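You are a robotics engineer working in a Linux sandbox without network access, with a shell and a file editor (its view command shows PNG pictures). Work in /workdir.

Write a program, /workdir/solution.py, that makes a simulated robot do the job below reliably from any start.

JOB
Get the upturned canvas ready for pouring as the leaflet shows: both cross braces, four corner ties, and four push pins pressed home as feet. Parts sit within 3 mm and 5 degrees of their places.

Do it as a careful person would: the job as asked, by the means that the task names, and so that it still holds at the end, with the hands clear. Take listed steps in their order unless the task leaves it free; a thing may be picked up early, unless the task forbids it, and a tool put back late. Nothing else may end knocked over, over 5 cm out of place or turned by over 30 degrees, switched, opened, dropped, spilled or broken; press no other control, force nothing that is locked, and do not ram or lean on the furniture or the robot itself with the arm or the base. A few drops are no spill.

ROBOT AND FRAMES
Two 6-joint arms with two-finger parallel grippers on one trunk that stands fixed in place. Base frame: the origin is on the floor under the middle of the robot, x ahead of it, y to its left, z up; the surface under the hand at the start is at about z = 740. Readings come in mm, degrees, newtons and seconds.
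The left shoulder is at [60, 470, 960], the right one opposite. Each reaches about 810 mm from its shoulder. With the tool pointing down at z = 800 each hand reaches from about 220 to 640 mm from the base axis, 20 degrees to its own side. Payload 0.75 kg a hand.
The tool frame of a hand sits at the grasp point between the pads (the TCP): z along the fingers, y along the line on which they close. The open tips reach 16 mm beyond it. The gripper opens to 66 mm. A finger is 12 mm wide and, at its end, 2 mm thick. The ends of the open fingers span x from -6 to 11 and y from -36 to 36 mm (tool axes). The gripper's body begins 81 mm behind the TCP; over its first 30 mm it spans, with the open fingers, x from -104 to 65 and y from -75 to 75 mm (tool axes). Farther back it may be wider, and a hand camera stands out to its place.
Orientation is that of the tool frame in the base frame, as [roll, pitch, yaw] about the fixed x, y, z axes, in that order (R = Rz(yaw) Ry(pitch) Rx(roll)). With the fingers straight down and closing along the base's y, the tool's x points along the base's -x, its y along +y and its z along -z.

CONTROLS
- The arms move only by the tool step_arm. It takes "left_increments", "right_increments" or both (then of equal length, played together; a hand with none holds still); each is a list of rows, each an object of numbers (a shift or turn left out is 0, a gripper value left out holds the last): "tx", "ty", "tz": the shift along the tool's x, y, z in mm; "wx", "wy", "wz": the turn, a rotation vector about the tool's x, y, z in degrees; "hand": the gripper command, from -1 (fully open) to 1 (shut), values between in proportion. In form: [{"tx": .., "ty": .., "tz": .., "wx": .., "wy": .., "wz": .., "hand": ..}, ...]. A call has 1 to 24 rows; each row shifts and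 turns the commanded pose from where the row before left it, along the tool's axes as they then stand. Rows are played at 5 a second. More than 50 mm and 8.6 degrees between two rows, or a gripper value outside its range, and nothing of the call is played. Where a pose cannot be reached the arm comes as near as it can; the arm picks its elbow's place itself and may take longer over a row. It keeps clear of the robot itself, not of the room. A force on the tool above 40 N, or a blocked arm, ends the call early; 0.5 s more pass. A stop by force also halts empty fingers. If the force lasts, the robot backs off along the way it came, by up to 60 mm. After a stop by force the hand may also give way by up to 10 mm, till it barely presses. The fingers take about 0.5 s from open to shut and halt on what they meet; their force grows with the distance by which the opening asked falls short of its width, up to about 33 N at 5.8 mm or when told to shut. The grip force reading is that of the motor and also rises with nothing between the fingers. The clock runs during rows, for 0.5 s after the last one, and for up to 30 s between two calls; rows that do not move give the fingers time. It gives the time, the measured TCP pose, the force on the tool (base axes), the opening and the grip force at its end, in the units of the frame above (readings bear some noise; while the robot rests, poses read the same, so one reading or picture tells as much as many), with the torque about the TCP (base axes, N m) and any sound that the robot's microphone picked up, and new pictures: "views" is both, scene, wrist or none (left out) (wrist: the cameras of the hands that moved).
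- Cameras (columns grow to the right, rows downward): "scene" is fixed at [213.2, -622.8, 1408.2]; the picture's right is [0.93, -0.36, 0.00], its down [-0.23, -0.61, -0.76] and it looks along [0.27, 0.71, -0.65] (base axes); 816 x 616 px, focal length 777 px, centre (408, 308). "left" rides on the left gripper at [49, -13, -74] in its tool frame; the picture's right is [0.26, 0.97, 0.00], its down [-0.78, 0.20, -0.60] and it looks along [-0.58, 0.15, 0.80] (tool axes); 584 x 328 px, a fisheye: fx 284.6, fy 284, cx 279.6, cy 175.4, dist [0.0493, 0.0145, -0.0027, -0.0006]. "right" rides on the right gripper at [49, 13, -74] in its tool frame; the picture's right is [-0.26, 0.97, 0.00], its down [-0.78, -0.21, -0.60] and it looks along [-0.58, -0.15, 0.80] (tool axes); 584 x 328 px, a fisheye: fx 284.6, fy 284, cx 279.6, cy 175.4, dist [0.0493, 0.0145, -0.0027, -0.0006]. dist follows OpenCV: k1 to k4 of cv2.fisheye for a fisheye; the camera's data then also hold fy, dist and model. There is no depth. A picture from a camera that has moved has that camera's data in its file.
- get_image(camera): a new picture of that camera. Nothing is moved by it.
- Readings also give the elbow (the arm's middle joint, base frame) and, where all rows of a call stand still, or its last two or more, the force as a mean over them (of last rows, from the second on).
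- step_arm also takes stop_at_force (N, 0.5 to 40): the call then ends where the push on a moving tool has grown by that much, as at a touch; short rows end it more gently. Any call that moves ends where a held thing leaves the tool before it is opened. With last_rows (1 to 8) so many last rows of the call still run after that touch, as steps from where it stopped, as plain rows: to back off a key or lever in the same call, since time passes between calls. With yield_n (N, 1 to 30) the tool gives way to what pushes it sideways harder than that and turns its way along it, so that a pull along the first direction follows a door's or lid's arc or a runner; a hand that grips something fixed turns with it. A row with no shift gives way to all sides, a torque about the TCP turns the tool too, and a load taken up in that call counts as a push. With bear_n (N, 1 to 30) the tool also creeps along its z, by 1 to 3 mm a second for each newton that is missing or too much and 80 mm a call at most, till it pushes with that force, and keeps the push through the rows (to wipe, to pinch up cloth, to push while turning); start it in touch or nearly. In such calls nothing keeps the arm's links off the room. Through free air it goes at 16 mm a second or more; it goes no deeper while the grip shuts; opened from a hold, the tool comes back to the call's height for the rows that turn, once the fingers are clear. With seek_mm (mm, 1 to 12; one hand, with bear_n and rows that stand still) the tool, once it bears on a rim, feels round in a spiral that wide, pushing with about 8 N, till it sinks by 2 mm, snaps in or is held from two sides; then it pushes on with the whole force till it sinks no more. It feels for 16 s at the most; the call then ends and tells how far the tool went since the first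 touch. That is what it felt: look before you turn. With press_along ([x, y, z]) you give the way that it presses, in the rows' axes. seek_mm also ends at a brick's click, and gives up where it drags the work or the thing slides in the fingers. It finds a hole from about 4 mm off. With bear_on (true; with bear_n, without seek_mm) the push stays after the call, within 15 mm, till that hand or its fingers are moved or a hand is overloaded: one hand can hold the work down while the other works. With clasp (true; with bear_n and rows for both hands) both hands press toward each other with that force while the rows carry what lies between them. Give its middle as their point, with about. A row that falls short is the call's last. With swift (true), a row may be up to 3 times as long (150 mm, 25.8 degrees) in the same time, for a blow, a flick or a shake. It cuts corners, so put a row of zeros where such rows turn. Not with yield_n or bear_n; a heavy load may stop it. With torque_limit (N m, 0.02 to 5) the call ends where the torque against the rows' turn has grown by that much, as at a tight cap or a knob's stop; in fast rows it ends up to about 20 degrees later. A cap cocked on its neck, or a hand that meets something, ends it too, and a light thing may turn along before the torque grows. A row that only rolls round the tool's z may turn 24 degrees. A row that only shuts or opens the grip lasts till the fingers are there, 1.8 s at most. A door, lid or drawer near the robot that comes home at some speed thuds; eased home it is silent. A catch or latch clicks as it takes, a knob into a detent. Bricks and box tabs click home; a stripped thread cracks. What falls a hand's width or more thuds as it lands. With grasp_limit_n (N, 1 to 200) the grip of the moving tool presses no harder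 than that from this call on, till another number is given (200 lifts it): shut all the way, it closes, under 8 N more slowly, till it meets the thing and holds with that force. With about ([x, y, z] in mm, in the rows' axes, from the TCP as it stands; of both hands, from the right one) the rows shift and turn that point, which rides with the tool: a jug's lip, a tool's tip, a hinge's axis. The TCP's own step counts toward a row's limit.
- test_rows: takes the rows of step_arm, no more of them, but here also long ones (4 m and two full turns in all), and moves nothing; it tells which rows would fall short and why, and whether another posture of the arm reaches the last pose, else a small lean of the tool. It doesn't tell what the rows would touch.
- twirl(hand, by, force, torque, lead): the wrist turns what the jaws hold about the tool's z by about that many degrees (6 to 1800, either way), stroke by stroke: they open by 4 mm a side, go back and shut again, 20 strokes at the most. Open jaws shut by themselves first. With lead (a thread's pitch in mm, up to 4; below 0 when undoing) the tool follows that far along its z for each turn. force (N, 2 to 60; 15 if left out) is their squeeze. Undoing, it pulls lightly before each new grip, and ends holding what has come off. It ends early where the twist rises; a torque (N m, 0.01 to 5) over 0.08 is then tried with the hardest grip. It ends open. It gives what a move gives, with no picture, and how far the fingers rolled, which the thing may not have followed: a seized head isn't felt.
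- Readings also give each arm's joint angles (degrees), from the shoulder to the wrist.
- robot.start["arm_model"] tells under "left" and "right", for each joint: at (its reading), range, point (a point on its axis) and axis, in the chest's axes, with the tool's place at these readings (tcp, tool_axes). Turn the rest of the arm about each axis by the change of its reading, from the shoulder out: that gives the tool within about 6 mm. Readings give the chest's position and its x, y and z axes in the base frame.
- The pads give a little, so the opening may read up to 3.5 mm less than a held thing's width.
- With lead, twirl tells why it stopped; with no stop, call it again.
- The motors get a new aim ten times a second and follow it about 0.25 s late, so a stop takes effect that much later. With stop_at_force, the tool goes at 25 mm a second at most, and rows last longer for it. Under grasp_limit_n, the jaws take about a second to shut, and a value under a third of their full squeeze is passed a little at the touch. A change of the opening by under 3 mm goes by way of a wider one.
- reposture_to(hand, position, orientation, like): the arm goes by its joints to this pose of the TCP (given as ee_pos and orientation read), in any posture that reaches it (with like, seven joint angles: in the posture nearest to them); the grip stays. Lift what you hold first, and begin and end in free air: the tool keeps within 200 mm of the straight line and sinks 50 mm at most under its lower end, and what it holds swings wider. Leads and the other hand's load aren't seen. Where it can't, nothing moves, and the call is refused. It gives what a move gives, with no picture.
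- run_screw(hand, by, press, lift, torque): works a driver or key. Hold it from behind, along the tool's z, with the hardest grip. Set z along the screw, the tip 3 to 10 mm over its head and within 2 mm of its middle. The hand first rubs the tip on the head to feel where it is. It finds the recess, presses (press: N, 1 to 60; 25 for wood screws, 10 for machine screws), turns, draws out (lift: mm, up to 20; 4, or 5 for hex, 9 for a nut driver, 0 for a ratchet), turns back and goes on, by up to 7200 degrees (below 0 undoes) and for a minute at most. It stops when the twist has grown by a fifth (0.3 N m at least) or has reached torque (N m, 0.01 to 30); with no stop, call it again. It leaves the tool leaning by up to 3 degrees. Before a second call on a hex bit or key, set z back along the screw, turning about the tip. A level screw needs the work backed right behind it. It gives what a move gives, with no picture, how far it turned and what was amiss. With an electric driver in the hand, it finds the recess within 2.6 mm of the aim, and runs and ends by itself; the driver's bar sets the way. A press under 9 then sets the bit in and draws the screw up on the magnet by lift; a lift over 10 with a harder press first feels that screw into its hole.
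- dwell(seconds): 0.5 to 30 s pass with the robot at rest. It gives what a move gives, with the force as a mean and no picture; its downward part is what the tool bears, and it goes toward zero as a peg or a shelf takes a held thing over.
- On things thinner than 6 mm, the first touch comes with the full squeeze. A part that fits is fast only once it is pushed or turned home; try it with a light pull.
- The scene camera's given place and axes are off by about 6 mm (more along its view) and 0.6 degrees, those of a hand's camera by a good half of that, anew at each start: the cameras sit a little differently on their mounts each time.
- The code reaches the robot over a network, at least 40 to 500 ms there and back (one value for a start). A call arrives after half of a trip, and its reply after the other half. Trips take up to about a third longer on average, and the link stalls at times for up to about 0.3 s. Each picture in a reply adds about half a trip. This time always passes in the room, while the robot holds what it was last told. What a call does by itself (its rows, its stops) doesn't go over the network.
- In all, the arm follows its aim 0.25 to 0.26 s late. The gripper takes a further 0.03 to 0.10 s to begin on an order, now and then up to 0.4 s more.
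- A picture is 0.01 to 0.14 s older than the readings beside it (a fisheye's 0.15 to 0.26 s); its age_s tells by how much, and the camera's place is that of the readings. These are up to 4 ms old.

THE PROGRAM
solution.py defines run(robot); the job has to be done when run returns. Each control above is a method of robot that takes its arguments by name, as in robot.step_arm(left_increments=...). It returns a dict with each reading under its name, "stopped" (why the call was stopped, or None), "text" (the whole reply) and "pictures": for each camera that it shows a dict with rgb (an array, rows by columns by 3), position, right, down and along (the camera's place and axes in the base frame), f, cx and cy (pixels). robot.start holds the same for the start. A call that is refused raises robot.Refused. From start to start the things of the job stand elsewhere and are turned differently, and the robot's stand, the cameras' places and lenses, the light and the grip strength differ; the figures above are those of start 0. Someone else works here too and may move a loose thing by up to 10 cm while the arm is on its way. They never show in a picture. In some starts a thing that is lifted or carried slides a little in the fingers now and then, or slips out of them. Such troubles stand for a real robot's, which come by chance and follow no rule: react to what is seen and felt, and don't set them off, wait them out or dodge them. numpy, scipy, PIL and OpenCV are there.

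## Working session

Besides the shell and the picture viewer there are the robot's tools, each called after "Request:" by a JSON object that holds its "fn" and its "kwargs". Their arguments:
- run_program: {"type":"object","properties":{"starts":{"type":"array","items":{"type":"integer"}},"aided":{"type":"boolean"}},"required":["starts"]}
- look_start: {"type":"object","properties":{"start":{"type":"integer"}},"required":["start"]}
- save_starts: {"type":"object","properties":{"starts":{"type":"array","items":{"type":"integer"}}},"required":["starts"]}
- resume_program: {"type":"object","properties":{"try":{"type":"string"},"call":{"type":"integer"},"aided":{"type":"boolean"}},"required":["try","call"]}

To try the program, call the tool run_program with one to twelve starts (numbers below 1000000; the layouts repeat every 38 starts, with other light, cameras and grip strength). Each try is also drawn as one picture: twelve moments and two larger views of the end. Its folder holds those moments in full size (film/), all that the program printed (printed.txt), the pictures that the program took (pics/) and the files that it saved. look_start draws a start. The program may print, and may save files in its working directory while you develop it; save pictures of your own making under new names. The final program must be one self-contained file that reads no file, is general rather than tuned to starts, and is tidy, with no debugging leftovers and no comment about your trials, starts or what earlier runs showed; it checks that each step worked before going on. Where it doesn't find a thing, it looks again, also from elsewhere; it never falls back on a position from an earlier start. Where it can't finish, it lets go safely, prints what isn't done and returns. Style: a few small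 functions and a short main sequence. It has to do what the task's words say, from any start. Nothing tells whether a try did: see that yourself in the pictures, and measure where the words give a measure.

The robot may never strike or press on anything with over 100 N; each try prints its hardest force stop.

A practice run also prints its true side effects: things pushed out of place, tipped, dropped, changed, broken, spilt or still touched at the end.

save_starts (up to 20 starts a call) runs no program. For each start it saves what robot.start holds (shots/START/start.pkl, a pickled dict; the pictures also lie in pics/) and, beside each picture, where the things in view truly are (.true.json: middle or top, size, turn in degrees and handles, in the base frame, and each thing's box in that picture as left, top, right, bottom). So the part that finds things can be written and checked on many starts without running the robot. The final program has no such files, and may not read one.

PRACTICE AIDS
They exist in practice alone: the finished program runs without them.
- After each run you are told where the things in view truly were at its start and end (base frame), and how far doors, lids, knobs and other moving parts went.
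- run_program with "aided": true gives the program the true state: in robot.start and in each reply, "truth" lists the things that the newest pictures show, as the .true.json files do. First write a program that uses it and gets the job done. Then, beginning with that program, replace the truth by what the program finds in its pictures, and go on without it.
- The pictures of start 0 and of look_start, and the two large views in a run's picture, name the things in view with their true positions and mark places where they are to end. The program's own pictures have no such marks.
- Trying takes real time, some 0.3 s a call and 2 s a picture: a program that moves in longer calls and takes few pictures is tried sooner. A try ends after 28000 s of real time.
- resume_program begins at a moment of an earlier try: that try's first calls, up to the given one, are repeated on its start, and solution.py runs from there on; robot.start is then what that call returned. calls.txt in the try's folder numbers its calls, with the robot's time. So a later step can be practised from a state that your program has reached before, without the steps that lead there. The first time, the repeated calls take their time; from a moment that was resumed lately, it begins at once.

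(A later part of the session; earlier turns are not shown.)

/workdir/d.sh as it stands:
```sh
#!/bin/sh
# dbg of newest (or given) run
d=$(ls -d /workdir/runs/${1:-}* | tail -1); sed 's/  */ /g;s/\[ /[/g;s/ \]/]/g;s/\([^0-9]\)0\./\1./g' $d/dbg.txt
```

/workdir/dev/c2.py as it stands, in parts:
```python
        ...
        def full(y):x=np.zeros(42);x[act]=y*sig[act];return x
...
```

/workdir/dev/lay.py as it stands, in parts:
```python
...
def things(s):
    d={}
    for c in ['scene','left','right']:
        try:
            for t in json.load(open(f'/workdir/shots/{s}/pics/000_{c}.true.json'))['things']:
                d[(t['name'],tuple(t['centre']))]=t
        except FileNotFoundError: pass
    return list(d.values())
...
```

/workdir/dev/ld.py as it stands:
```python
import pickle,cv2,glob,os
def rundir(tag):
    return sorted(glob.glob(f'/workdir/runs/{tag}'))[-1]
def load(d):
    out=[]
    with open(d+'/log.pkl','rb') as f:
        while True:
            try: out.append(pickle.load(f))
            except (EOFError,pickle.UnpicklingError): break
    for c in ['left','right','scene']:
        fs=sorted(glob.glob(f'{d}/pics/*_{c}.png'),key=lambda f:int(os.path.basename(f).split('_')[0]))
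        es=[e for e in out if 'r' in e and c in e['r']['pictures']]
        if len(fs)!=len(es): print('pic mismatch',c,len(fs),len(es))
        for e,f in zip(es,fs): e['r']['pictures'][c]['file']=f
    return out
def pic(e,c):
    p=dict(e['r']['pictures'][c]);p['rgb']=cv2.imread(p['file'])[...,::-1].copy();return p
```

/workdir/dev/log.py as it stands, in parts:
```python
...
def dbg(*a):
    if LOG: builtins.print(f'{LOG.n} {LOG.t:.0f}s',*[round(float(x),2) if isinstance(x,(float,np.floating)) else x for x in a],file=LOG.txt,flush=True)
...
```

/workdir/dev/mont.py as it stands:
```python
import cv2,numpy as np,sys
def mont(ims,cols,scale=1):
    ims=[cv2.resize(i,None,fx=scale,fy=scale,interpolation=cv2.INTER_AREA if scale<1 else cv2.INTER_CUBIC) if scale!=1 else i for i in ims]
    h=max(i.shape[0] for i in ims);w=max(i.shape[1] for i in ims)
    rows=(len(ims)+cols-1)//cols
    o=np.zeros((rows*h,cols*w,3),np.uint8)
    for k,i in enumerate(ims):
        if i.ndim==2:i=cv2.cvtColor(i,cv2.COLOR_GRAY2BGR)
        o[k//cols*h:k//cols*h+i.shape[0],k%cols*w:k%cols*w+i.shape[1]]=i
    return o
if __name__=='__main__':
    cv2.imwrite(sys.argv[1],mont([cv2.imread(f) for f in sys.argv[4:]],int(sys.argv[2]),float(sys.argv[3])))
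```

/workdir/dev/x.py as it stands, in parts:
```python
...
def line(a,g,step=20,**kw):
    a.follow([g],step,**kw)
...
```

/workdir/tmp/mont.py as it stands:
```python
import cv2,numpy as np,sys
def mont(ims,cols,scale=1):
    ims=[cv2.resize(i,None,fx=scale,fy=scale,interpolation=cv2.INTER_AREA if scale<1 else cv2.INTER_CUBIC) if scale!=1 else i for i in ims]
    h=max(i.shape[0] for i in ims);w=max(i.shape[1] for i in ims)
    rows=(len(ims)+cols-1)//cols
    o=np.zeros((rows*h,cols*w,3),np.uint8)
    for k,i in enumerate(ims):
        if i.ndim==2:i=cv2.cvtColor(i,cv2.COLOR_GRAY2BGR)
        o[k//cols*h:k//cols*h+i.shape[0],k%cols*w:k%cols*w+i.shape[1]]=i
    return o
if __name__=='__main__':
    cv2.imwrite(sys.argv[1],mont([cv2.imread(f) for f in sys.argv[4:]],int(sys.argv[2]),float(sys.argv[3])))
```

```bash
cd /workdir && ./d.sh 035_start30 | awk '$1>=345 && $1<=460' | grep -v -E 'red |pin \[|firm' | cut -c1-170; echo =====;  ./d.sh 035_start37 | awk '$1>=55 && $1<=135' | grep -v -E 'red |lap|firm|bar ' | cut -c1-170; echo ====; ./d.sh 035_start38 | awk '$1>=590 && $1<=610' | cut -c1-170
```

```text
351 541s held 18.8 101 .89 [-.05 .04 .28 -.41 .42 -.18]
351 541s canvas 117 .94 [.04 .02 -.37 -.01 -. -.]
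351 541s lined [-.29 .16 .59 .18] [.2 .12]
359 548s down [-.08 .47 -.52 .64 .23 -.1] [-2.1 -4. 2.2]
363 554s viewpoints right 1.92
363 554s cross right 772.0 [39.02 34.87 84.95 19.62 64.15 131.55]
366 563s canvas 126 .97 [-.28 .07 .24 .03 -.04 .02]
366 563s cross right 772.0 [37.08 23.07 109.74 37.74 37.69 6.31]
368 567s canvas 322 .94 [.43 -.74 .11 -.1 -.04 -.1]
368 567s CHECK tie 283 .91 [.03 -.49 -.04 . -.15 -.04] TRUE [. 1. .5] t0
368 567s PLAN pin left False 8.83 [588.23 111.99 752.7] [335. 129. 754.5] 25.69 15.0
368 567s viewpoints left 30.31
368 567s cross right 772.0 [-9.4 -21.82 131.1 -2. 69.25 -8.29]
369 578s cross left 772.0 [-44.85 47.34 81.27 64.41 32.29 82.51]
372 584s cross left 796.0 [-26.92 53.71 53.01 -23.89 60.75 121.18]
374 588s PLAN pin left False 8.36 [588.84 111.9 751.8] [335. 129. 754.5] 29.58 15.0
374 588s cross left 780.0 [-40.59 54.45 58.49 28.16 48.64 125.5]
376 599s sight pin 96 .98 [.39 -.29 .12 .61 1.61 -.03]
379 601s sight pin 89 .93 [.39 .26 -.25 .07 -2.02 -.03]
383 605s at [.84 -.42 1.69 .09] [-.4 .8 1.6]
384 607s shut 11.2 18
386 609s held 11.2 70 .73 [-.37 -.04 -.25 -.51 .39 .]
386 609s cross left 780.0 [-44.97 36.46 88.7 -12.38 67.23 -48.52]
389 617s held 11.2 82 .85 [-.58 -.22 -.24 -.19 1.7 .]
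397 626s PLAN pin left True 1.83 [335.17 128.26 754.5] [534.36 41.3 778.28] 40.0 50.1
397 626s cross left 804.0 [-68.46 28.07 110.11 58.7 51.18 -119.43]
399 631s sight pin 81 .96 [-.32 .82 1.49 .25 -.46 .01]
402 634s sight pin 78 .97 [-.79 .52 -.24 -.18 -1.21 .]
406 638s at [-.24 .32 .48 .08] [-.8 .6 1.3]
407 639s shut 12.4 18
409 641s held 12.4 49 .7 [-.05 -.17 -1.32 -.4 . .]
409 641s stand [. .] 21.95 21.95
409 641s cross left 852.0 [-29.51 49.28 62.06 -53.49 56.76 -91.22]
412 648s held 12.0 45 .78 [-8.68 1.52 -3. .21 26.17 .]
412 648s canvas 251 .91 [.1 .46 1.01 .02 .15 .03]
412 648s cross left 884.0 [-77.95 24.45 111.3 76.05 73.38 -132.1]
414 656s !! ['the left wrist leant on something, up to 8 N']
415 656s held 12.0 43 .74 [.23 -.13 1.72 1.2 1.67 -.01]
416 659s !! ['the left wrist leant on something, up to 9 N']
426 671s TROUBLE the pin sits badly in the fingers
429 676s cross left 772.0 [-55.27 44.89 46.13 2.46 91.13 -1.63]
431 680s calshot 412 .9 [440.82 -49.32 764.14 .11 .24 -.73]
431 680s cross left 772.0 [8.75 -20.93 130.35 2.1 72.4 8.64]
432 684s cross right 772.0 [32.51 42.13 63.61 14.2 54.9 53.6]
434 688s cross right 772.0 [20.16 26.24 88.17 13.3 56.37 92.93]
436 690s cross right 772.0 [29.23 11.21 111.11 11.8 58.33 53.47]
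438 693s cross right 772.0 [48.4 18.64 101.11 11.29 61.41 -38.57]
440 697s cross right 772.0 [-9.4 -21.82 131.1 -2. 69.25 -8.29]
441 700s cross left 772.0 [-67.83 36.85 69.49 14.83 77.48 85.98]
443 705s cross left 772.0 [-57.24 11.73 111.63 16.1 62.1 -3.98]
445 709s cross left 772.0 [-48.81 23.6 95.46 19.42 57.16 -57.5]
447 712s cross left 772.0 [-29.12 32.13 79.75 18.76 57.56 79.45]
449 716s cross left 772.0 [-45.9 44.48 61.88 20.07 58.94 -13.06]
451 719s cross left 772.0 [-57.56 38.49 68.84 16.99 67.24 21.27]
453 722s board .78 [440. -46.] .0
453 722s leaflet .69 [618. -38. 740.]
453 722s PLAN pin left True 2.67 [651.43 265.53 747.86] [533.98 41.51 778.5] 46.67 45.0
453 722s viewpoints left 25.68
453 722s cross left 772.0 [-29. 54.19 57.95 30.86 57.08 72.62]
455 740s cross left 772.0 [-27.62 52.2 60.87 30.9 55.65 -126.54]
458 748s PLAN pin left True 2.73 [651.93 265.42 748.5] [533.98 41.51 778.5] 45.79 45.0
458 748s cross left 804.0 [-10.48 46.43 76.21 -55.19 36.67 84.47]
=====
55 119s cross left 772.0 [-48.95 42.8 59.65 2.95 65.95 -.37]
57 121s board .7 [478. -46.] .0
57 121s leaflet .63 [638. -30. 740.]
57 121s pin [619.74 183.57 750.14] [.97 -.04 -.25] [.93 .86] 382 [2.08 1.29]
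57 121s pin [647.83 223.83 747.96] [.99 -.15 .02] [.95 1.] 400 [1.47 1.56]
57 121s pin [352.99 46.32 761.18] [.62 .43 .65] [.96 .93] 343 [1.43 1.45]
57 121s pin [451.91 197.81 769.82] [. . 1.] [.97 .94] 303 [1.46 1.41]
57 121s PLAN lower brace left True 7.23 [478.11 99.28 748.73] [477.51 -47.37 759.] 23.9 24.0
57 121s cross left 772.0 [-52.63 37.05 89.99 30.72 38.39 -70.78]
59 147s sight lower brace 172 .96 [-4.36 -.2 2.94 -2.52 .01 .25]
63 151s sight lower brace 193 .93 [3.91 .31 -1.08 -1.79 .22 .06]
63 151s PLAN lower brace left True 6.22 [477.66 99.42 750.58] [477.51 -47.37 759.] 32.07 32.0
63 151s cross left 772.0 [-54.28 34.66 97.69 47.5 29.89 -90.02]
65 153s sight lower brace 173 .95 [-4.69 -.61 1.41 1.78 -.12 -.1]
67 154s sight lower brace 190 .91 [4.32 .17 -1.91 -.58 .29 .]
67 154s PLAN lower brace left True 5.64 [477.3 98.99 750.14] [477.51 -47.37 759.] 31.74 32.0
67 154s cross left 772.0 [-54.56 35.09 96.77 46.71 31.35 -88.69]
69 157s sight lower brace 170 .92 [-3.23 -.03 1.68 -1.46 -.26 .]
73 160s sight lower brace 186 .89 [3.15 .21 -1.18 .12 .13 .01]
77 164s at [-.54 -.42 -.22 -.04] [. -.7 2.6]
78 166s shut 19.4 20.0
80 168s held 19.1 121 .83 [.58 .06 -.51 .68 -.05 .09]
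80 168s stand [. 30.] 15.94 7.29
80 168s cross left 844.0 [-38.62 43.91 65.48 -30.42 52.31 68.37]
82 174s held 19.1 72 .51 [-7.11 -1.02 2.13 .34 .26 .3]
82 174s canvas 309 .96 [-.08 .14 -.84 .12 .04 .03]
82 174s lined [4.09 -37.77 -29.86 .02] [-.65 .05]
91 183s held 19.1 100 .76 [7.33 .93 -2.33 2.55 -.43 -.28]
91 183s canvas 310 .95 [.02 .01 .87 .02 -.01 -.04]
91 183s lined [-.51 6.35 4.59 .26] [.14 2.33]
102 194s held 19.1 102 .71 [.65 .44 -.51 2.21 -.22 .14]
102 194s canvas 308 .96 [.07 .14 -.19 . -.01 -.]
102 194s lined [-.53 -.38 1.23 -.1] [.6 2.01]
111 204s held 19.1 108 .72 [.18 . -.13 -.69 -.08 -.06]
111 204s canvas 301 .95 [.04 -.12 .01 -.02 .01 .01]
111 204s lined [.23 -.47 1.23 .15] [-.33 -.64]
120 212s !! ['heard: thud']
120 212s down [.9 -.12 -1.69 -.41 .86 -.05] [-2.8 2.6 2.5]
124 218s viewpoints left 4.17
124 218s cross left 772.0 [-40.6 43.36 77.96 -49.84 32.81 -92.85]
126 226s canvas 368 .98 [-.43 .44 -.05 -.01 .06 .14]
126 226s cross left 828.0 [-63.66 41.51 76.72 52.2 35.17 157.06]
130 238s canvas 428 .99 [.05 -.3 .43 -.03 -.12 -.19]
130 238s CHECK lower brace 326 .9 [-1.37 -.19 -.34 -.01 .09 .04] TRUE [-. . 1.] t0
130 238s PLAN upper brace left False 9.69 [477.73 147.39 750.4] [316. -71. 745.] 8.17 8.0
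130 238s cross left 796.0 [-43.35 34.19 88.71 7.71 48.29 -45.16]
133 248s sight upper brace 1 .01 [-8. -.64 -.02 .04 -.18 1.53]
133 248s TROUBLE the upper brace is no longer where it was seen
====
596 998s PLAN pin left True 2.57 [326.03 180.88 754.5] [318.42 -93.09 777.39] 45.0 45.0
596 998s cross left 804.0 [-65.21 22.66 123.51 65.08 48.45 -135.]
599 1007s sight pin 72 .99 [-.15 -1.14 1.26 -.02 -.53 -.]
602 1010s sight pin 78 1.0 [-.1 -.03 .64 .04 -.36 -.]
606 1014s at [.18 .04 -.95 .07] [-.5 2.3 2.3]
607 1015s !! ['stopped in row 1 (left hand): the force on the tool passed its limit at 40 N (the readings are from after the stop); the commanded pose is now the measured
607 1015s cross left 780.0 [-65.07 25.29 123.4 67.07 47.26 -138.]
609 1017s held 13.9 50 .74 [-1.46 .18 -5.63 .53 1.1 -.]
```

```bash
cd /workdir && ./d.sh 035_start30 | awk '$1>=458' | grep -E 'PLAN|press|TROUBLE|CHECK pin|shut|!!|calshot' | awk '{ if ($3=="press") { if(!p) printf "%s press:",$1; printf " %s/%s", $6, $NF; p=1 } else { if(p) print ""; p=0; print } }' | sed 's/\]//g' | grep -v PLAN | cut -c1-220 | head -70
```

```text
472 768s shut 12.8 18
490 794s TROUBLE the pin sits badly in the fingers
495 802s calshot 429 .9 [441.34 -48.64 764.18 .12 .18 -.65
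531 931s shut 16.4 18
548 press: -8.87/2.7 -8.67/5.5 -8.52/8.8
562 971s TROUBLE the pin did not find its hole
567 981s calshot 418 .91 [440.2 -49.76 764.19 .14 .39 -1.
603 1064s shut 16.4 18
633 press: -12.21/1.8 -7.94/3.9 -7.22/5.9 -6.71/5.9 -5.59/8.3 -4.76/11.7 -3.96/15.
640 1106s !! ['heard: snap'
640 press: -.7/12.2 -.29/15.1
648 1122s CHECK pin 158 .95 [-.27 .66 .36 -1.48 -.58 -.52 TRUE [-.6 .6 . t2
664 1175s shut 11.2 18
696 1223s shut 11.2 18
722 1260s TROUBLE the pin sits badly in the fingers
730 1272s calshot 338 .92 [441.82 -49.27 764.22 -.11 -.02 -1.1
769 1351s shut 13.6 18
790 press: -9.96/1.8 -9./3.8 -9.03/7.8 -8.91/10.7
804 1394s TROUBLE the pin did not find its hole
809 1403s calshot 326 .9 [442.08 -49.1 764.02 .02 .02 -1.05
848 1513s shut 12.0 18
864 press: -8.32/3.3 -6.94/6.2 -6.18/7.9 -5.25/9.2 -4.38/12.3 -3.94/14.5 -3.4/16.2
871 1542s !! ['heard: snap'
871 press: .21/15.7 .4/18.4
880 1562s CHECK pin 159 .94 [-.12 -.05 .13 -.07 -.42 . TRUE [.6 .6 . t0
895 1614s shut 11.2 18
920 1656s shut 12.4 18
925 1663s !! ['the left wrist leant on something, up to 7 N'
952 1708s !! ['stopped in row 1 (left hand): the force on the tool passed its limit at 40 N (the readings are from after the stop); the commanded pose is now the measured one'
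961 1719s TROUBLE stopped in row 1 (left hand): the force on the tool passed its limit at 40 N (the readings are from after the stop); the commanded pose is now the measured one
966 1729s calshot 361 .89 [441.73 -48.47 764.19 .19 .26 -.92
1002 1846s shut 12.4 18
1030 press: -9.62/1.9 -8.31/3.6 -7.46/4.7 -6.96/8.4 -6.14/10.3 -5.63/13. -5.13/15.5
1050 1901s TROUBLE the pin did not find its hole
1055 1909s calshot 344 .88 [421.32 8.38 764.06 .01 .19 -8.2
1094 2019s shut 16.0 18
1113 press: -8.54/2.5 -7.51/3.2 -6.59/5.9 -5.88/8.1 -5.05/9.8 -4.55/11.3 -3.84/15.
1120 2047s !! ['heard: snap'
1120 press: -.77/13.4 -.25/12.8
1128 2064s CHECK pin 155 .99 [-.12 -.08 .63 .14 -.25 -.03 TRUE [-.7 -.9 . t0
1145 2126s shut 11.2 18
1170 2162s shut 12.8 18
1189 press: -8.32/4.3 -7.21/6.2 -5.56/7.7 -5.56/9.9 -5.14/12. -4.71/14.9
1203 2202s TROUBLE the pin did not find its hole
1208 2211s calshot 211 .7 [417.25 43.11 770.23 2.23 .39 -23.42
1208 2211s calshot 257 .81 [417.19 43.11 770.25 2.28 .38 -23.42
1247 2289s shut 16.4 18
1263 press: -9.73/3.6 -9.64/4.8 -8.91/4.7 -8.49/7.8 -8.27/8.4 -7.93/13.2
1279 2324s TROUBLE the pin did not find its hole
1284 2332s calshot 287 .83 [416.24 46.24 769.67 2.3 .54 -24.73
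1322 2447s shut 16.0 18
1343 press: -12.19/1.2 -9.84/2.3 -9.74/5.4 -9.46/10.5
1359 2485s TROUBLE the pin did not find its hole
1364 2493s calshot 313 .84 [415.9 45.93 769.59 2.26 .58 -24.6
1401 2612s shut 12.4 18
1418 press: -10.39/5.7 -10.35/7.7 -10.3/11.6
1430 2642s TROUBLE the pin did not find its hole
1435 2650s calshot 281 .81 [416.4 45.47 770.08 2.18 .6 -24.67
1478 2778s shut 16.4 18
1504 press: -9.09/2.3 -8.81/4.5 -8.62/7. -8.75/9.3
1519 2821s TROUBLE the pin did not find its hole
1524 2830s calshot 291 .82 [416.09 45.34 769.7 2.3 .51 -24.55
1570 2952s shut 16.4 18
1593 2980s TROUBLE the canvas is no longer where it was seen
1598 2987s calshot 282 .91 [413.89 44. 769.78 2.17 .54 -23.88
1641 3106s shut 16.0 18
1667 press: -10./1.3 -8.79/4. -8.44/7.4 -8.34/8.8 -8.02/12.2
1681 3148s TROUBLE the pin did not find its hole
```

```bash
cd /workdir/dev && python3 - <<'E'
from lib import *
for run,key in (('035_start37',lambda t:('pin' in t['name'] and t['centre'][0]<400) or 'brace' in t['name'] or 'canvas' in t['name']),):
    last=None
    for b in load(rundir(run)):
        if 'r' in b and b['r'].get('truth') and 55<b['n']<165:
            T=sorted((t['name'][:6],*map(int,t['centre'])) for t in b['r']['truth'] if key(t))
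            if T!=last:print(b['n'],T)
            last=T
E
python3 ov.py 035_start37 -59,-80,-82,-111,-126,-133 3 0,0,584,328 0.9
```

```text
56 [('cross ', 485, 98, 751), ('cross ', 485, 146, 751), ('red pu', 358, 43, 759), ('upturn', 485, -48, 759)]
79 [('cross ', 484, 98, 780), ('cross ', 485, 146, 751), ('red pu', 358, 43, 759), ('upturn', 485, -48, 759)]
81 [('cross ', 482, -17, 802), ('cross ', 485, 146, 751), ('red pu', 358, 43, 759), ('upturn', 485, -48, 759)]
83 [('cross ', 485, -52, 781), ('cross ', 485, 146, 751), ('red pu', 358, 43, 759), ('upturn', 485, -48, 759)]
84 [('cross ', 484, -53, 781), ('cross ', 485, 146, 751), ('red pu', 358, 43, 759), ('upturn', 485, -48, 759)]
85 [('cross ', 485, -55, 783), ('cross ', 485, 146, 751), ('red pu', 358, 43, 759), ('upturn', 485, -48, 759)]
86 [('cross ', 485, 146, 751), ('cross ', 486, -55, 779), ('red pu', 358, 43, 759), ('upturn', 485, -48, 759)]
87 [('cross ', 485, 146, 751), ('cross ', 487, -55, 775), ('red pu', 358, 43, 759), ('upturn', 485, -48, 759)]
88 [('cross ', 485, 146, 751), ('cross ', 487, -56, 775), ('red pu', 358, 43, 759), ('upturn', 485, -48, 759)]
89 [('cross ', 485, 146, 751), ('cross ', 488, -55, 773), ('red pu', 358, 43, 759), ('upturn', 485, -48, 759)]
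90 [('cross ', 485, 146, 751), ('cross ', 486, -54, 770), ('red pu', 358, 43, 759), ('upturn', 485, -48, 759)]
92 [('cross ', 481, -50, 777), ('cross ', 485, 146, 751), ('red pu', 358, 44, 759), ('upturn', 485, -48, 759)]
93 [('cross ', 485, -45, 781), ('cross ', 485, 146, 751), ('red pu', 358, 44, 759), ('upturn', 485, -48, 759)]
94 [('cross ', 485, 146, 751), ('cross ', 487, -47, 786), ('red pu', 358, 44, 759), ('upturn', 485, -48, 759)]
95 [('cross ', 485, 146, 751), ('cross ', 487, -48, 787), ('red pu', 358, 44, 759), ('upturn', 485, -48, 759)]
96 [('cross ', 485, -49, 787), ('cross ', 485, 146, 751), ('red pu', 358, 44, 759), ('upturn', 485, -48, 759)]
97 [('cross ', 485, -46, 785), ('cross ', 485, 146, 751), ('red pu', 358, 44, 759), ('upturn', 485, -48, 759)]
98 [('cross ', 485, 146, 751), ('cross ', 486, -47, 785), ('red pu', 358, 44, 759), ('upturn', 485, -48, 759)]
99 [('cross ', 485, -47, 779), ('cross ', 485, 146, 751), ('red pu', 358, 44, 759), ('upturn', 485, -48, 759)]
100 [('cross ', 484, -46, 774), ('cross ', 485, 146, 751), ('red pu', 358, 44, 759), ('upturn', 485, -48, 759)]
101 [('cross ', 485, -46, 774), ('cross ', 485, 146, 751), ('red pu', 358, 44, 759), ('upturn', 485, -48, 759)]
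103 [('cross ', 485, -45, 784), ('cross ', 485, 146, 751), ('red pu', 358, 44, 759), ('upturn', 485, -48, 759)]
104 [('cross ', 485, 146, 751), ('cross ', 488, -46, 789), ('red pu', 358, 44, 759), ('upturn', 485, -48, 759)]
105 [('cross ', 484, -44, 783), ('cross ', 485, 146, 751), ('red pu', 358, 44, 759), ('upturn', 485, -48, 759)]
106 [('cross ', 484, -46, 785), ('cross ', 485, 146, 751), ('red pu', 358, 44, 759), ('upturn', 485, -48, 759)]
107 [('cross ', 485, -46, 783), ('cross ', 485, 146, 751), ('red pu', 358, 44, 759), ('upturn', 485, -48, 759)]
108 [('cross ', 485, -46, 780), ('cross ', 485, 146, 751), ('red pu', 358, 44, 759), ('upturn', 485, -48, 759)]
109 [('cross ', 485, -46, 777), ('cross ', 485, 146, 751), ('red pu', 358, 44, 759), ('upturn', 485, -48, 759)]
110 [('cross ', 485, -46, 774), ('cross ', 485, 146, 751), ('red pu', 358, 44, 759), ('upturn', 485, -48, 759)]
112 [('cross ', 485, -47, 772), ('cross ', 485, 146, 751), ('red pu', 358, 44, 759), ('upturn', 485, -48, 759)]
113 [('cross ', 485, 146, 751), ('cross ', 486, -48, 772), ('red pu', 358, 44, 759), ('upturn', 485, -48, 759)]
114 [('cross ', 485, -47, 767), ('cross ', 485, 146, 751), ('red pu', 358, 44, 759), ('upturn', 485, -48, 759)]
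115 [('cross ', 484, -48, 766), ('cross ', 485, 146, 751), ('red pu', 358, 44, 759), ('upturn', 485, -48, 759)]
116 [('cross ', 484, -47, 766), ('cross ', 485, 146, 751), ('red pu', 358, 44, 759), ('upturn', 485, -48, 759)]
117 [('cross ', 484, -47, 764), ('cross ', 485, 146, 751), ('red pu', 358, 44, 759), ('upturn', 485, -48, 759)]
118 [('cross ', 484, -47, 763), ('cross ', 485, 146, 751), ('red pu', 357, 44, 759), ('upturn', 485, -48, 759)]
119 [('cross ', 484, -47, 761), ('cross ', 485, 146, 751), ('red pu', 278, 87, 683), ('upturn', 485, -48, 759)]
120 [('cross ', 485, -47, 760), ('cross ', 485, 146, 751), ('upturn', 485, -48, 759)]
121 [('cross ', 485, -48, 759), ('cross ', 485, 146, 751), ('upturn', 485, -48, 759)]
122 [('cross ', 485, -48, 760), ('cross ', 485, 146, 751), ('upturn', 485, -48, 759)]
132 [('cross ', 432, 104, 751), ('cross ', 485, -48, 760), ('upturn', 485, -48, 759)]
```

View /workdir/tmp/a.jpg

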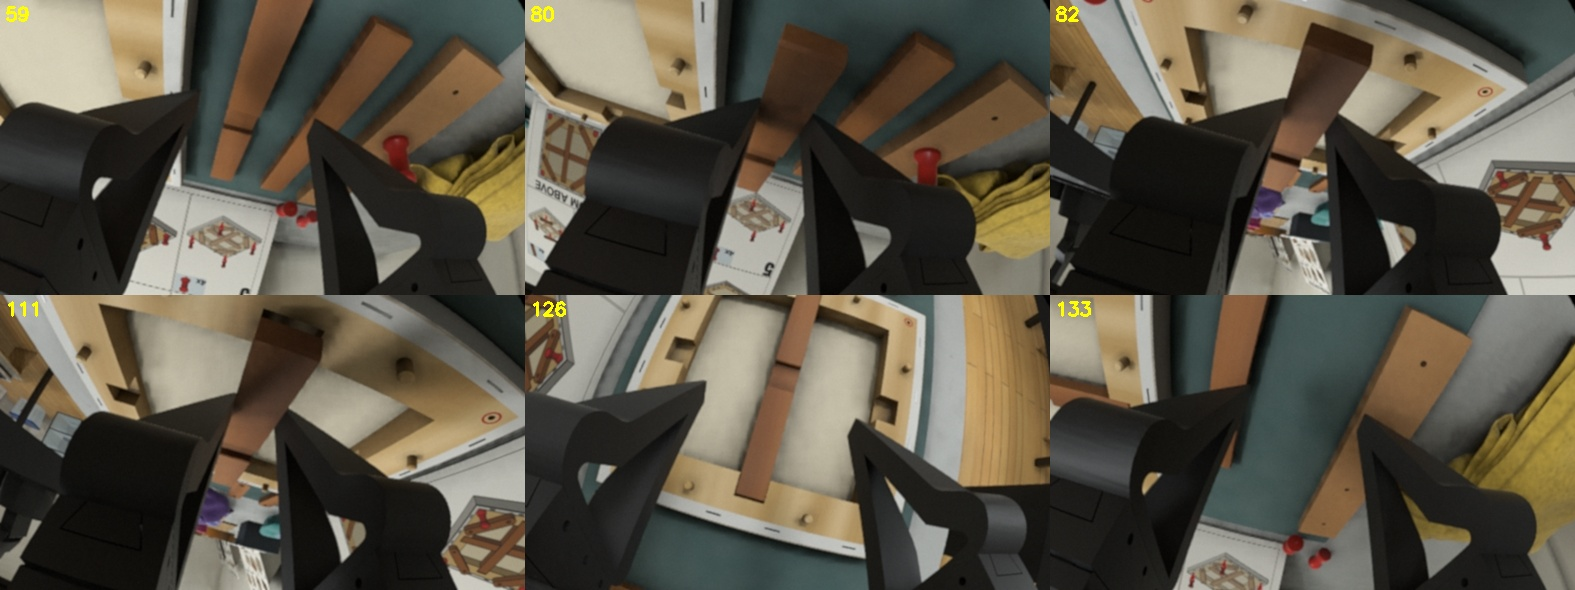

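```bash
cd /workdir/dev && cat > pins6.py <<'E'
import glob,re,sys,numpy as np,cv2,pickle
def curves(runs):
    R=[]
    for f in sorted(sum((glob.glob(f'../runs/{r}_*/dbg.txt') for r in runs),[])):
        D=[];snap=None;op=0
        for l in open(f):
            m=re.match(r'(\d+) \S+ firm (\S+)',l)
            if m:op=float(m[2])
            m=re.match(r'(\d+) \S+ press \[(.*?)\] \[.*?\] \[(.*?)\]',l)
            if m:D.append([*map(float,m[2].split()[:3]),*map(float,m[3].split())]);n=m[1]
            if 'heard: snap' in l and snap is None:snap=len(D)
            if D and ('CHECK pin' in l or 'TROUBLE' in l):
                R.append(dict(run=f.split('/')[2],n=int(n),D=np.array(D)[:snap],snap=snap,miss='hole' in l,op=op,end=l.strip()[-60:]));D=[];snap=None;op=0
    return R
if __name__=='__main__':
    R=curves(sys.argv[1:]);im=np.full((620,1400,3),255,'u1')
    for r in R:
        D=r['D']
        if r['op']==0 or len(D)<2:continue
        z0=np.interp(5,np.maximum.accumulate(D[:,5]),D[:,2])
        for ox,z in ((0,D[:,2]+12),(700,D[:,2]-z0+3)):
            cv2.polylines(im,[np.c_[ox+z*60,600-D[:,5]*24].astype('i4')],False,(0,0,255) if r['miss'] else (0,140,0) if r['snap'] else (255,0,0),2 if not r['snap'] else 1,cv2.LINE_AA)
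    for F in range(0,25,5):cv2.line(im,(0,600-F*24),(1400,600-F*24),(200,200,200));cv2.putText(im,str(F),(0,600-F*24),0,.5,(0,0,0))
    for z in range(11):cv2.putText(im,str(z-12),(z*60,615),0,.5,(0,0,0));cv2.putText(im,str(z-3),(700+z*60,615),0,.5,(0,0,0))
    cv2.imwrite('../tmp/a.jpg',im);print(len(R),[(r['run'],r['n']) for r in R if r['miss']])
E
python3 pins6.py 024 025 031 033 035; cd ..; python3 - <<'E'
import sys;sys.path.insert(0,'tmp');import lay,numpy as np
for s in range(38):
    T=lay.things(s);C=[t for t in T if 'canvas' in t['name']][0];B=[t for t in T if 'board' in t['name']][0]
    for t in T:
        if 'pin' in t['name']:
            d=np.subtract(t['centre'],C['centre'])
            if abs(d[:2]).max()<135:print(s,d[:2],t['centre'][2],t['yaw'],t['tilt'],'edge',t['centre'][0]-B['centre'][0]+135,end=' | ')
E
```

```text
203 [('025_start19', 961), ('035_start30', 550), ('035_start30', 793), ('035_start30', 1036), ('035_start30', 1194), ('035_start30', 1268), ('035_start30', 1346), ('035_start30', 1420), ('035_start30', 1507), ('035_start30', 1671)]
3 [132.  33.] 758.0 125.0 17 edge 267.0 | 10 [-108.  129.] 755.0 42.0 91 edge 27.0 | 19 [-130.   -3.] 755.0 90.0 91 edge 18.0 | 20 [-112.  133.] 755.0 -129.0 91 edge 23.0 | 32 [-125.  114.] 755.0 -176.0 91 edge 10.0 | 34 [127.  30.] 759.0 -65.0 43 edge 262.0 | 37 [-127.   91.] 759.0 -4.0 49 edge 8.0 | 
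```

View /workdir/tmp/a.jpg

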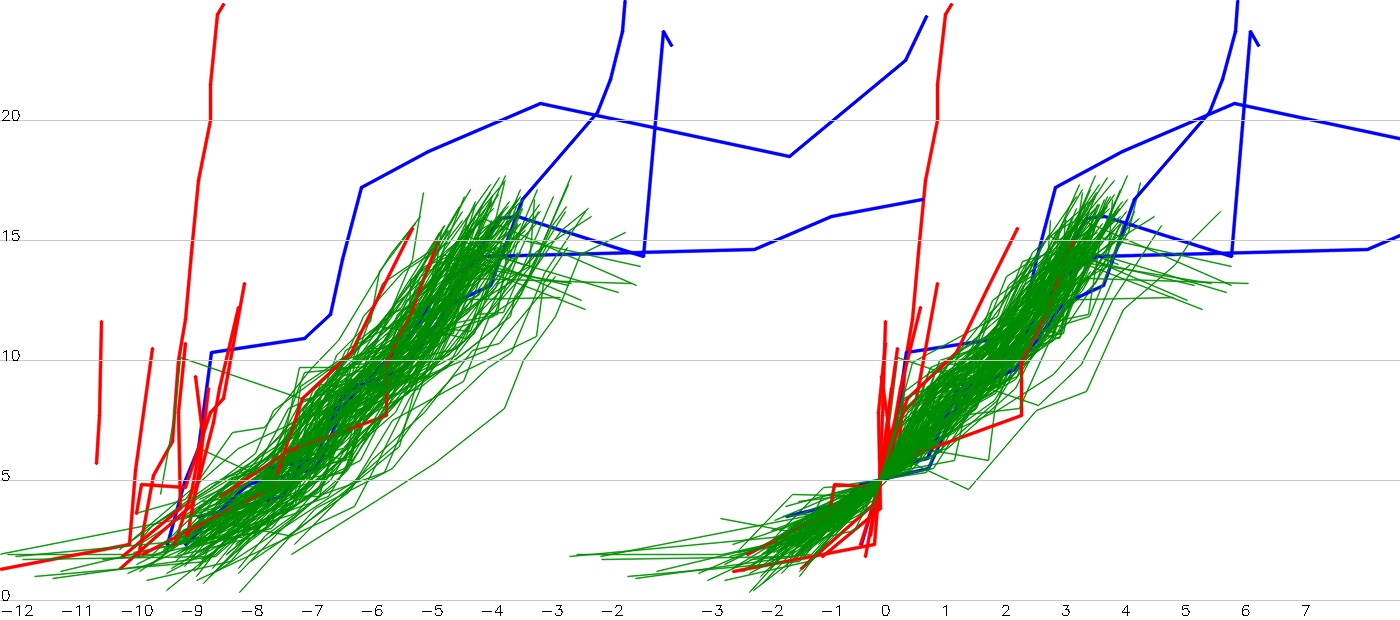

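```bash
cd /workdir && ./d.sh 035_start30 | awk '($1>=523 && $1<=550) || ($1>=762 && $1<=793)' | grep -v -E 'red |firm|cross|stand' | cut -c1-150; cd dev; python3 - <<'E'
from lib import *
for b in load(rundir('035_start30')):
    if 'r' in b and b['r'].get('truth') and b['n'] in (546,547,548,549,788,789,790,791):
        print(b['n'],[(t['name'][:6],*map(int,t['centre']),t['yaw'],t['tilt']) for t in b['r']['truth'] if 'canvas' in t['name'] or 'pin' in t['name'] and t['centre'][2]>778])
E
python3 ov.py 035_start30 533,535,545,771,774,786 3 130,30,430,260 1.7
```

```text
525 925s sight pin 74 .97 [-.68 .1 1.28 -.21 -1.02 -.]
527 926s sight pin 70 1.0 [-.9 -.28 -.13 -.06 -1. -.]
530 929s at [.01 .92 -.64 .01] [-1. 1. 1.9]
531 931s shut 16.4 18
533 933s held 16.4 44 .71 [2.24 2.32 .19 .12 -.41 .]
535 938s held 16.4 48 .77 [.18 -.25 .86 -.01 -.22 .]
535 938s canvas 248 .91 [-.01 -.33 .43 -.06 .07 .]
535 938s lined [31.58 -30.27 -32.02 .08] [-.24 -.3]
544 947s held 16.4 48 .75 [.24 -.15 .2 -.25 -.78 -.]
544 947s canvas 173 .87 [.09 -.01 .42 -.01 . .]
544 947s lined [-.02 -.25 .78 -.11] [-.13 -.46]
548 951s press [.15 -.37 -8.87 -.19] [-.11 -.61] [-4.1 1.9 2.7]
549 952s press [-.39 .02 -8.67 .25] [-.19 -.3] [-3.7 2.8 5.5]
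550 954s press [-1.29 .67 -8.52 .13] [.18 -.2] [-3. 1.5 8.8]
764 1345s sight pin 92 .96 [1.28 -.08 -.39 .03 -.58 .02]
768 1349s at [.82 .41 -.4 -.13] [-.6 -2.6 1.]
769 1351s shut 13.6 18
771 1353s held 13.6 91 .95 [-.37 -.65 -4.67 -1.02 4.56 .01]
774 1360s held 13.6 90 .94 [-2.41 .16 .89 -.51 -4.02 .]
774 1360s canvas 74 .97 [.6 -.87 -.78 .07 .03 .19]
774 1360s lined [2.89 -29.11 -35.43 .23] [2.26 2.8]
781 1366s held 13.6 88 .92 [-.03 .02 .03 .15 .73 -.]
781 1366s canvas 64 .86 [1.1 -.1 .12 -. -.01 .02]
781 1366s lined [2.14 .6 -.6 .16] [-.23 -.24]
784 1368s held 13.6 91 .95 [.01 -. .01 .18 .46 .]
784 1368s canvas 61 .88 [-.87 -.1 -.23 .01 .01 -.01]
784 1368s lined [-.68 -1.19 -.62 -.33] [-.71 .54]
790 1374s press [1.05 .56 -9.96 -.09] [-.13 .12] [-1.7 -1. 1.8]
791 1375s press [-.04 .31 -9. -.04] [-.32 .53] [-1.4 -.7 3.8]
792 1376s press [-.7 -.41 -9.03 -.24] [-.41 .85] [-1.8 -1.7 7.8]
793 1377s press [-.9 -.88 -8.91 -.32] [-.52 .81] [-.2 -1.4 10.7]
546 [('upturn', 437, -49, 759, -90.0, 0), ('red pu', 531, 44, 786, -143.0, 6)]
547 [('upturn', 437, -49, 759, -90.0, 0), ('red pu', 531, 45, 784, -143.0, 6)]
548 [('upturn', 437, -49, 759, -90.0, 0), ('red pu', 531, 45, 784, -143.0, 6)]
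549 [('upturn', 437, -49, 759, -90.0, 0), ('red pu', 531, 44, 783, -143.0, 6)]
788 [('upturn', 438, -49, 759, -91.0, 0), ('red pu', 529, -145, 787, -90.0, 1)]
789 [('upturn', 438, -49, 759, -91.0, 0), ('red pu', 528, -145, 786, -90.0, 1)]
790 [('upturn', 438, -49, 759, -91.0, 0), ('red pu', 529, -144, 785, -89.0, 1)]
791 [('upturn', 438, -49, 759, -91.0, 0), ('red pu', 530, -144, 784, -89.0, 1)]
```

View /workdir/tmp/a.jpg

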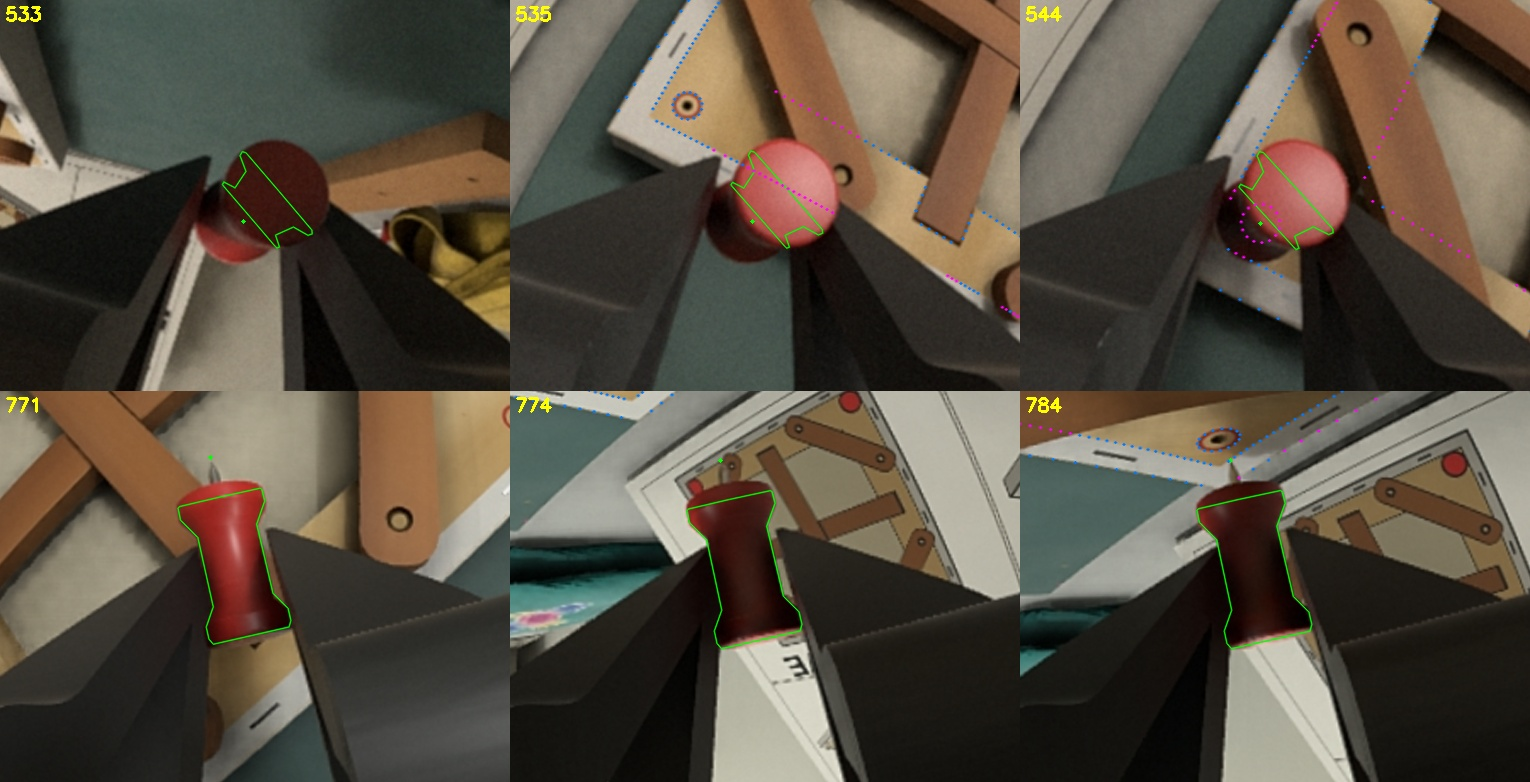

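```bash
cd /workdir && ./d.sh 035_start48 | awk '$1>=58 && $1<=100' | grep -E 'PLAN|sight|held|down|CHECK|canvas' | cut -c1-150; echo; ./d.sh 031_start20 | awk '$1>=105 && $1<=152' | grep -E 'PLAN|sight|held|down|CHECK|canvas' | cut -c1-150
```

```text
60 147s sight lower brace 197 .95 [-.37 -.74 .24 -5.01 .08 -.15]
72 160s held 19.4 116 .85 [.29 -.56 1.47 -.52 .9 -.02]
74 165s held 19.4 116 .72 [.37 .07 -.82 -2.18 -1.28 -.25]
74 165s canvas 325 .98 [.11 .41 -.16 .04 -.04 .01]
80 171s held 19.2 146 .86 [-.08 -.06 .51 .67 .54 .14]
80 171s canvas 302 .98 [-.07 -.21 -.3 . -.02 .02]
92 183s down [.39 .07 .89 .3 .94 .] [-.4 .5 7.1]
98 194s canvas 419 .99 [1.05 -.77 .62 -.17 -.09 -.24]
100 196s canvas 420 .94 [.18 -.52 -.01 . .13 -.03]
100 196s CHECK lower brace 312 .85 [-.98 -1.48 5.64 -1.84 3.08 .98] TRUE [1. -. 6.] t6

105 219s canvas 328 .98 [.22 .12 -.05 -.02 .06 -.02]
109 232s canvas 433 .99 [-.37 -.27 .87 -.05 -.11 .12]
109 232s CHECK lower brace 310 .89 [-1.23 -.35 .09 .28 .45 -.23] TRUE [1. -. 1.] t0
109 232s PLAN upper brace left True 8.07 [486.19 146.47 752.12] [488.63 -46.27 759.66] 31.61 32.01
112 241s sight upper brace 191 1.0 [-.93 .05 -1.06 -.62 .15 -.46]
115 244s sight upper brace 213 1.0 [1.66 .39 .12 1.8 .29 .12]
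122 253s held 18.6 147 .9 [1.44 -.61 1.97 .94 -.79 -.39]
124 256s held 18.6 140 .87 [-5.05 -.07 .1 -.97 -.58 -.1]
124 256s canvas 274 .94 [.24 .34 -.65 .03 . -.03]
131 265s held 18.6 152 .88 [-1. .03 .09 -.39 .1 .13]
131 265s canvas 245 .92 [-.42 .09 .1 -. -.01 .05]
143 278s down [1.37 -.73 .55 -.14 .03 .09] [-4.5 6.5 8.5]
149 291s canvas 327 .95 [1.32 -.41 -.29 .06 .08 -.02]
152 303s canvas 397 .95 [-.8 -.77 .91 -.11 -.13 -.09]
152 303s CHECK upper brace 324 .88 [6.47 -.2 5.92 .07 -2.75 -.05] TRUE [7. . 7.] t177
```

```bash
cd /workdir/dev && python3 ov.py 035_start48 72,74,80 3 170,0,450,230 1.8; cp ../tmp/a.jpg ../tmp/b.jpg; python3 ov.py 031_start20 122,124,131 3 170,0,450,230 1.8; python3 -c "
import cv2,numpy as np
cv2.imwrite('../tmp/a.jpg',np.vstack([cv2.imread('../tmp/b.jpg'),cv2.imread('../tmp/a.jpg')]))"
```

```text
(no output)
```

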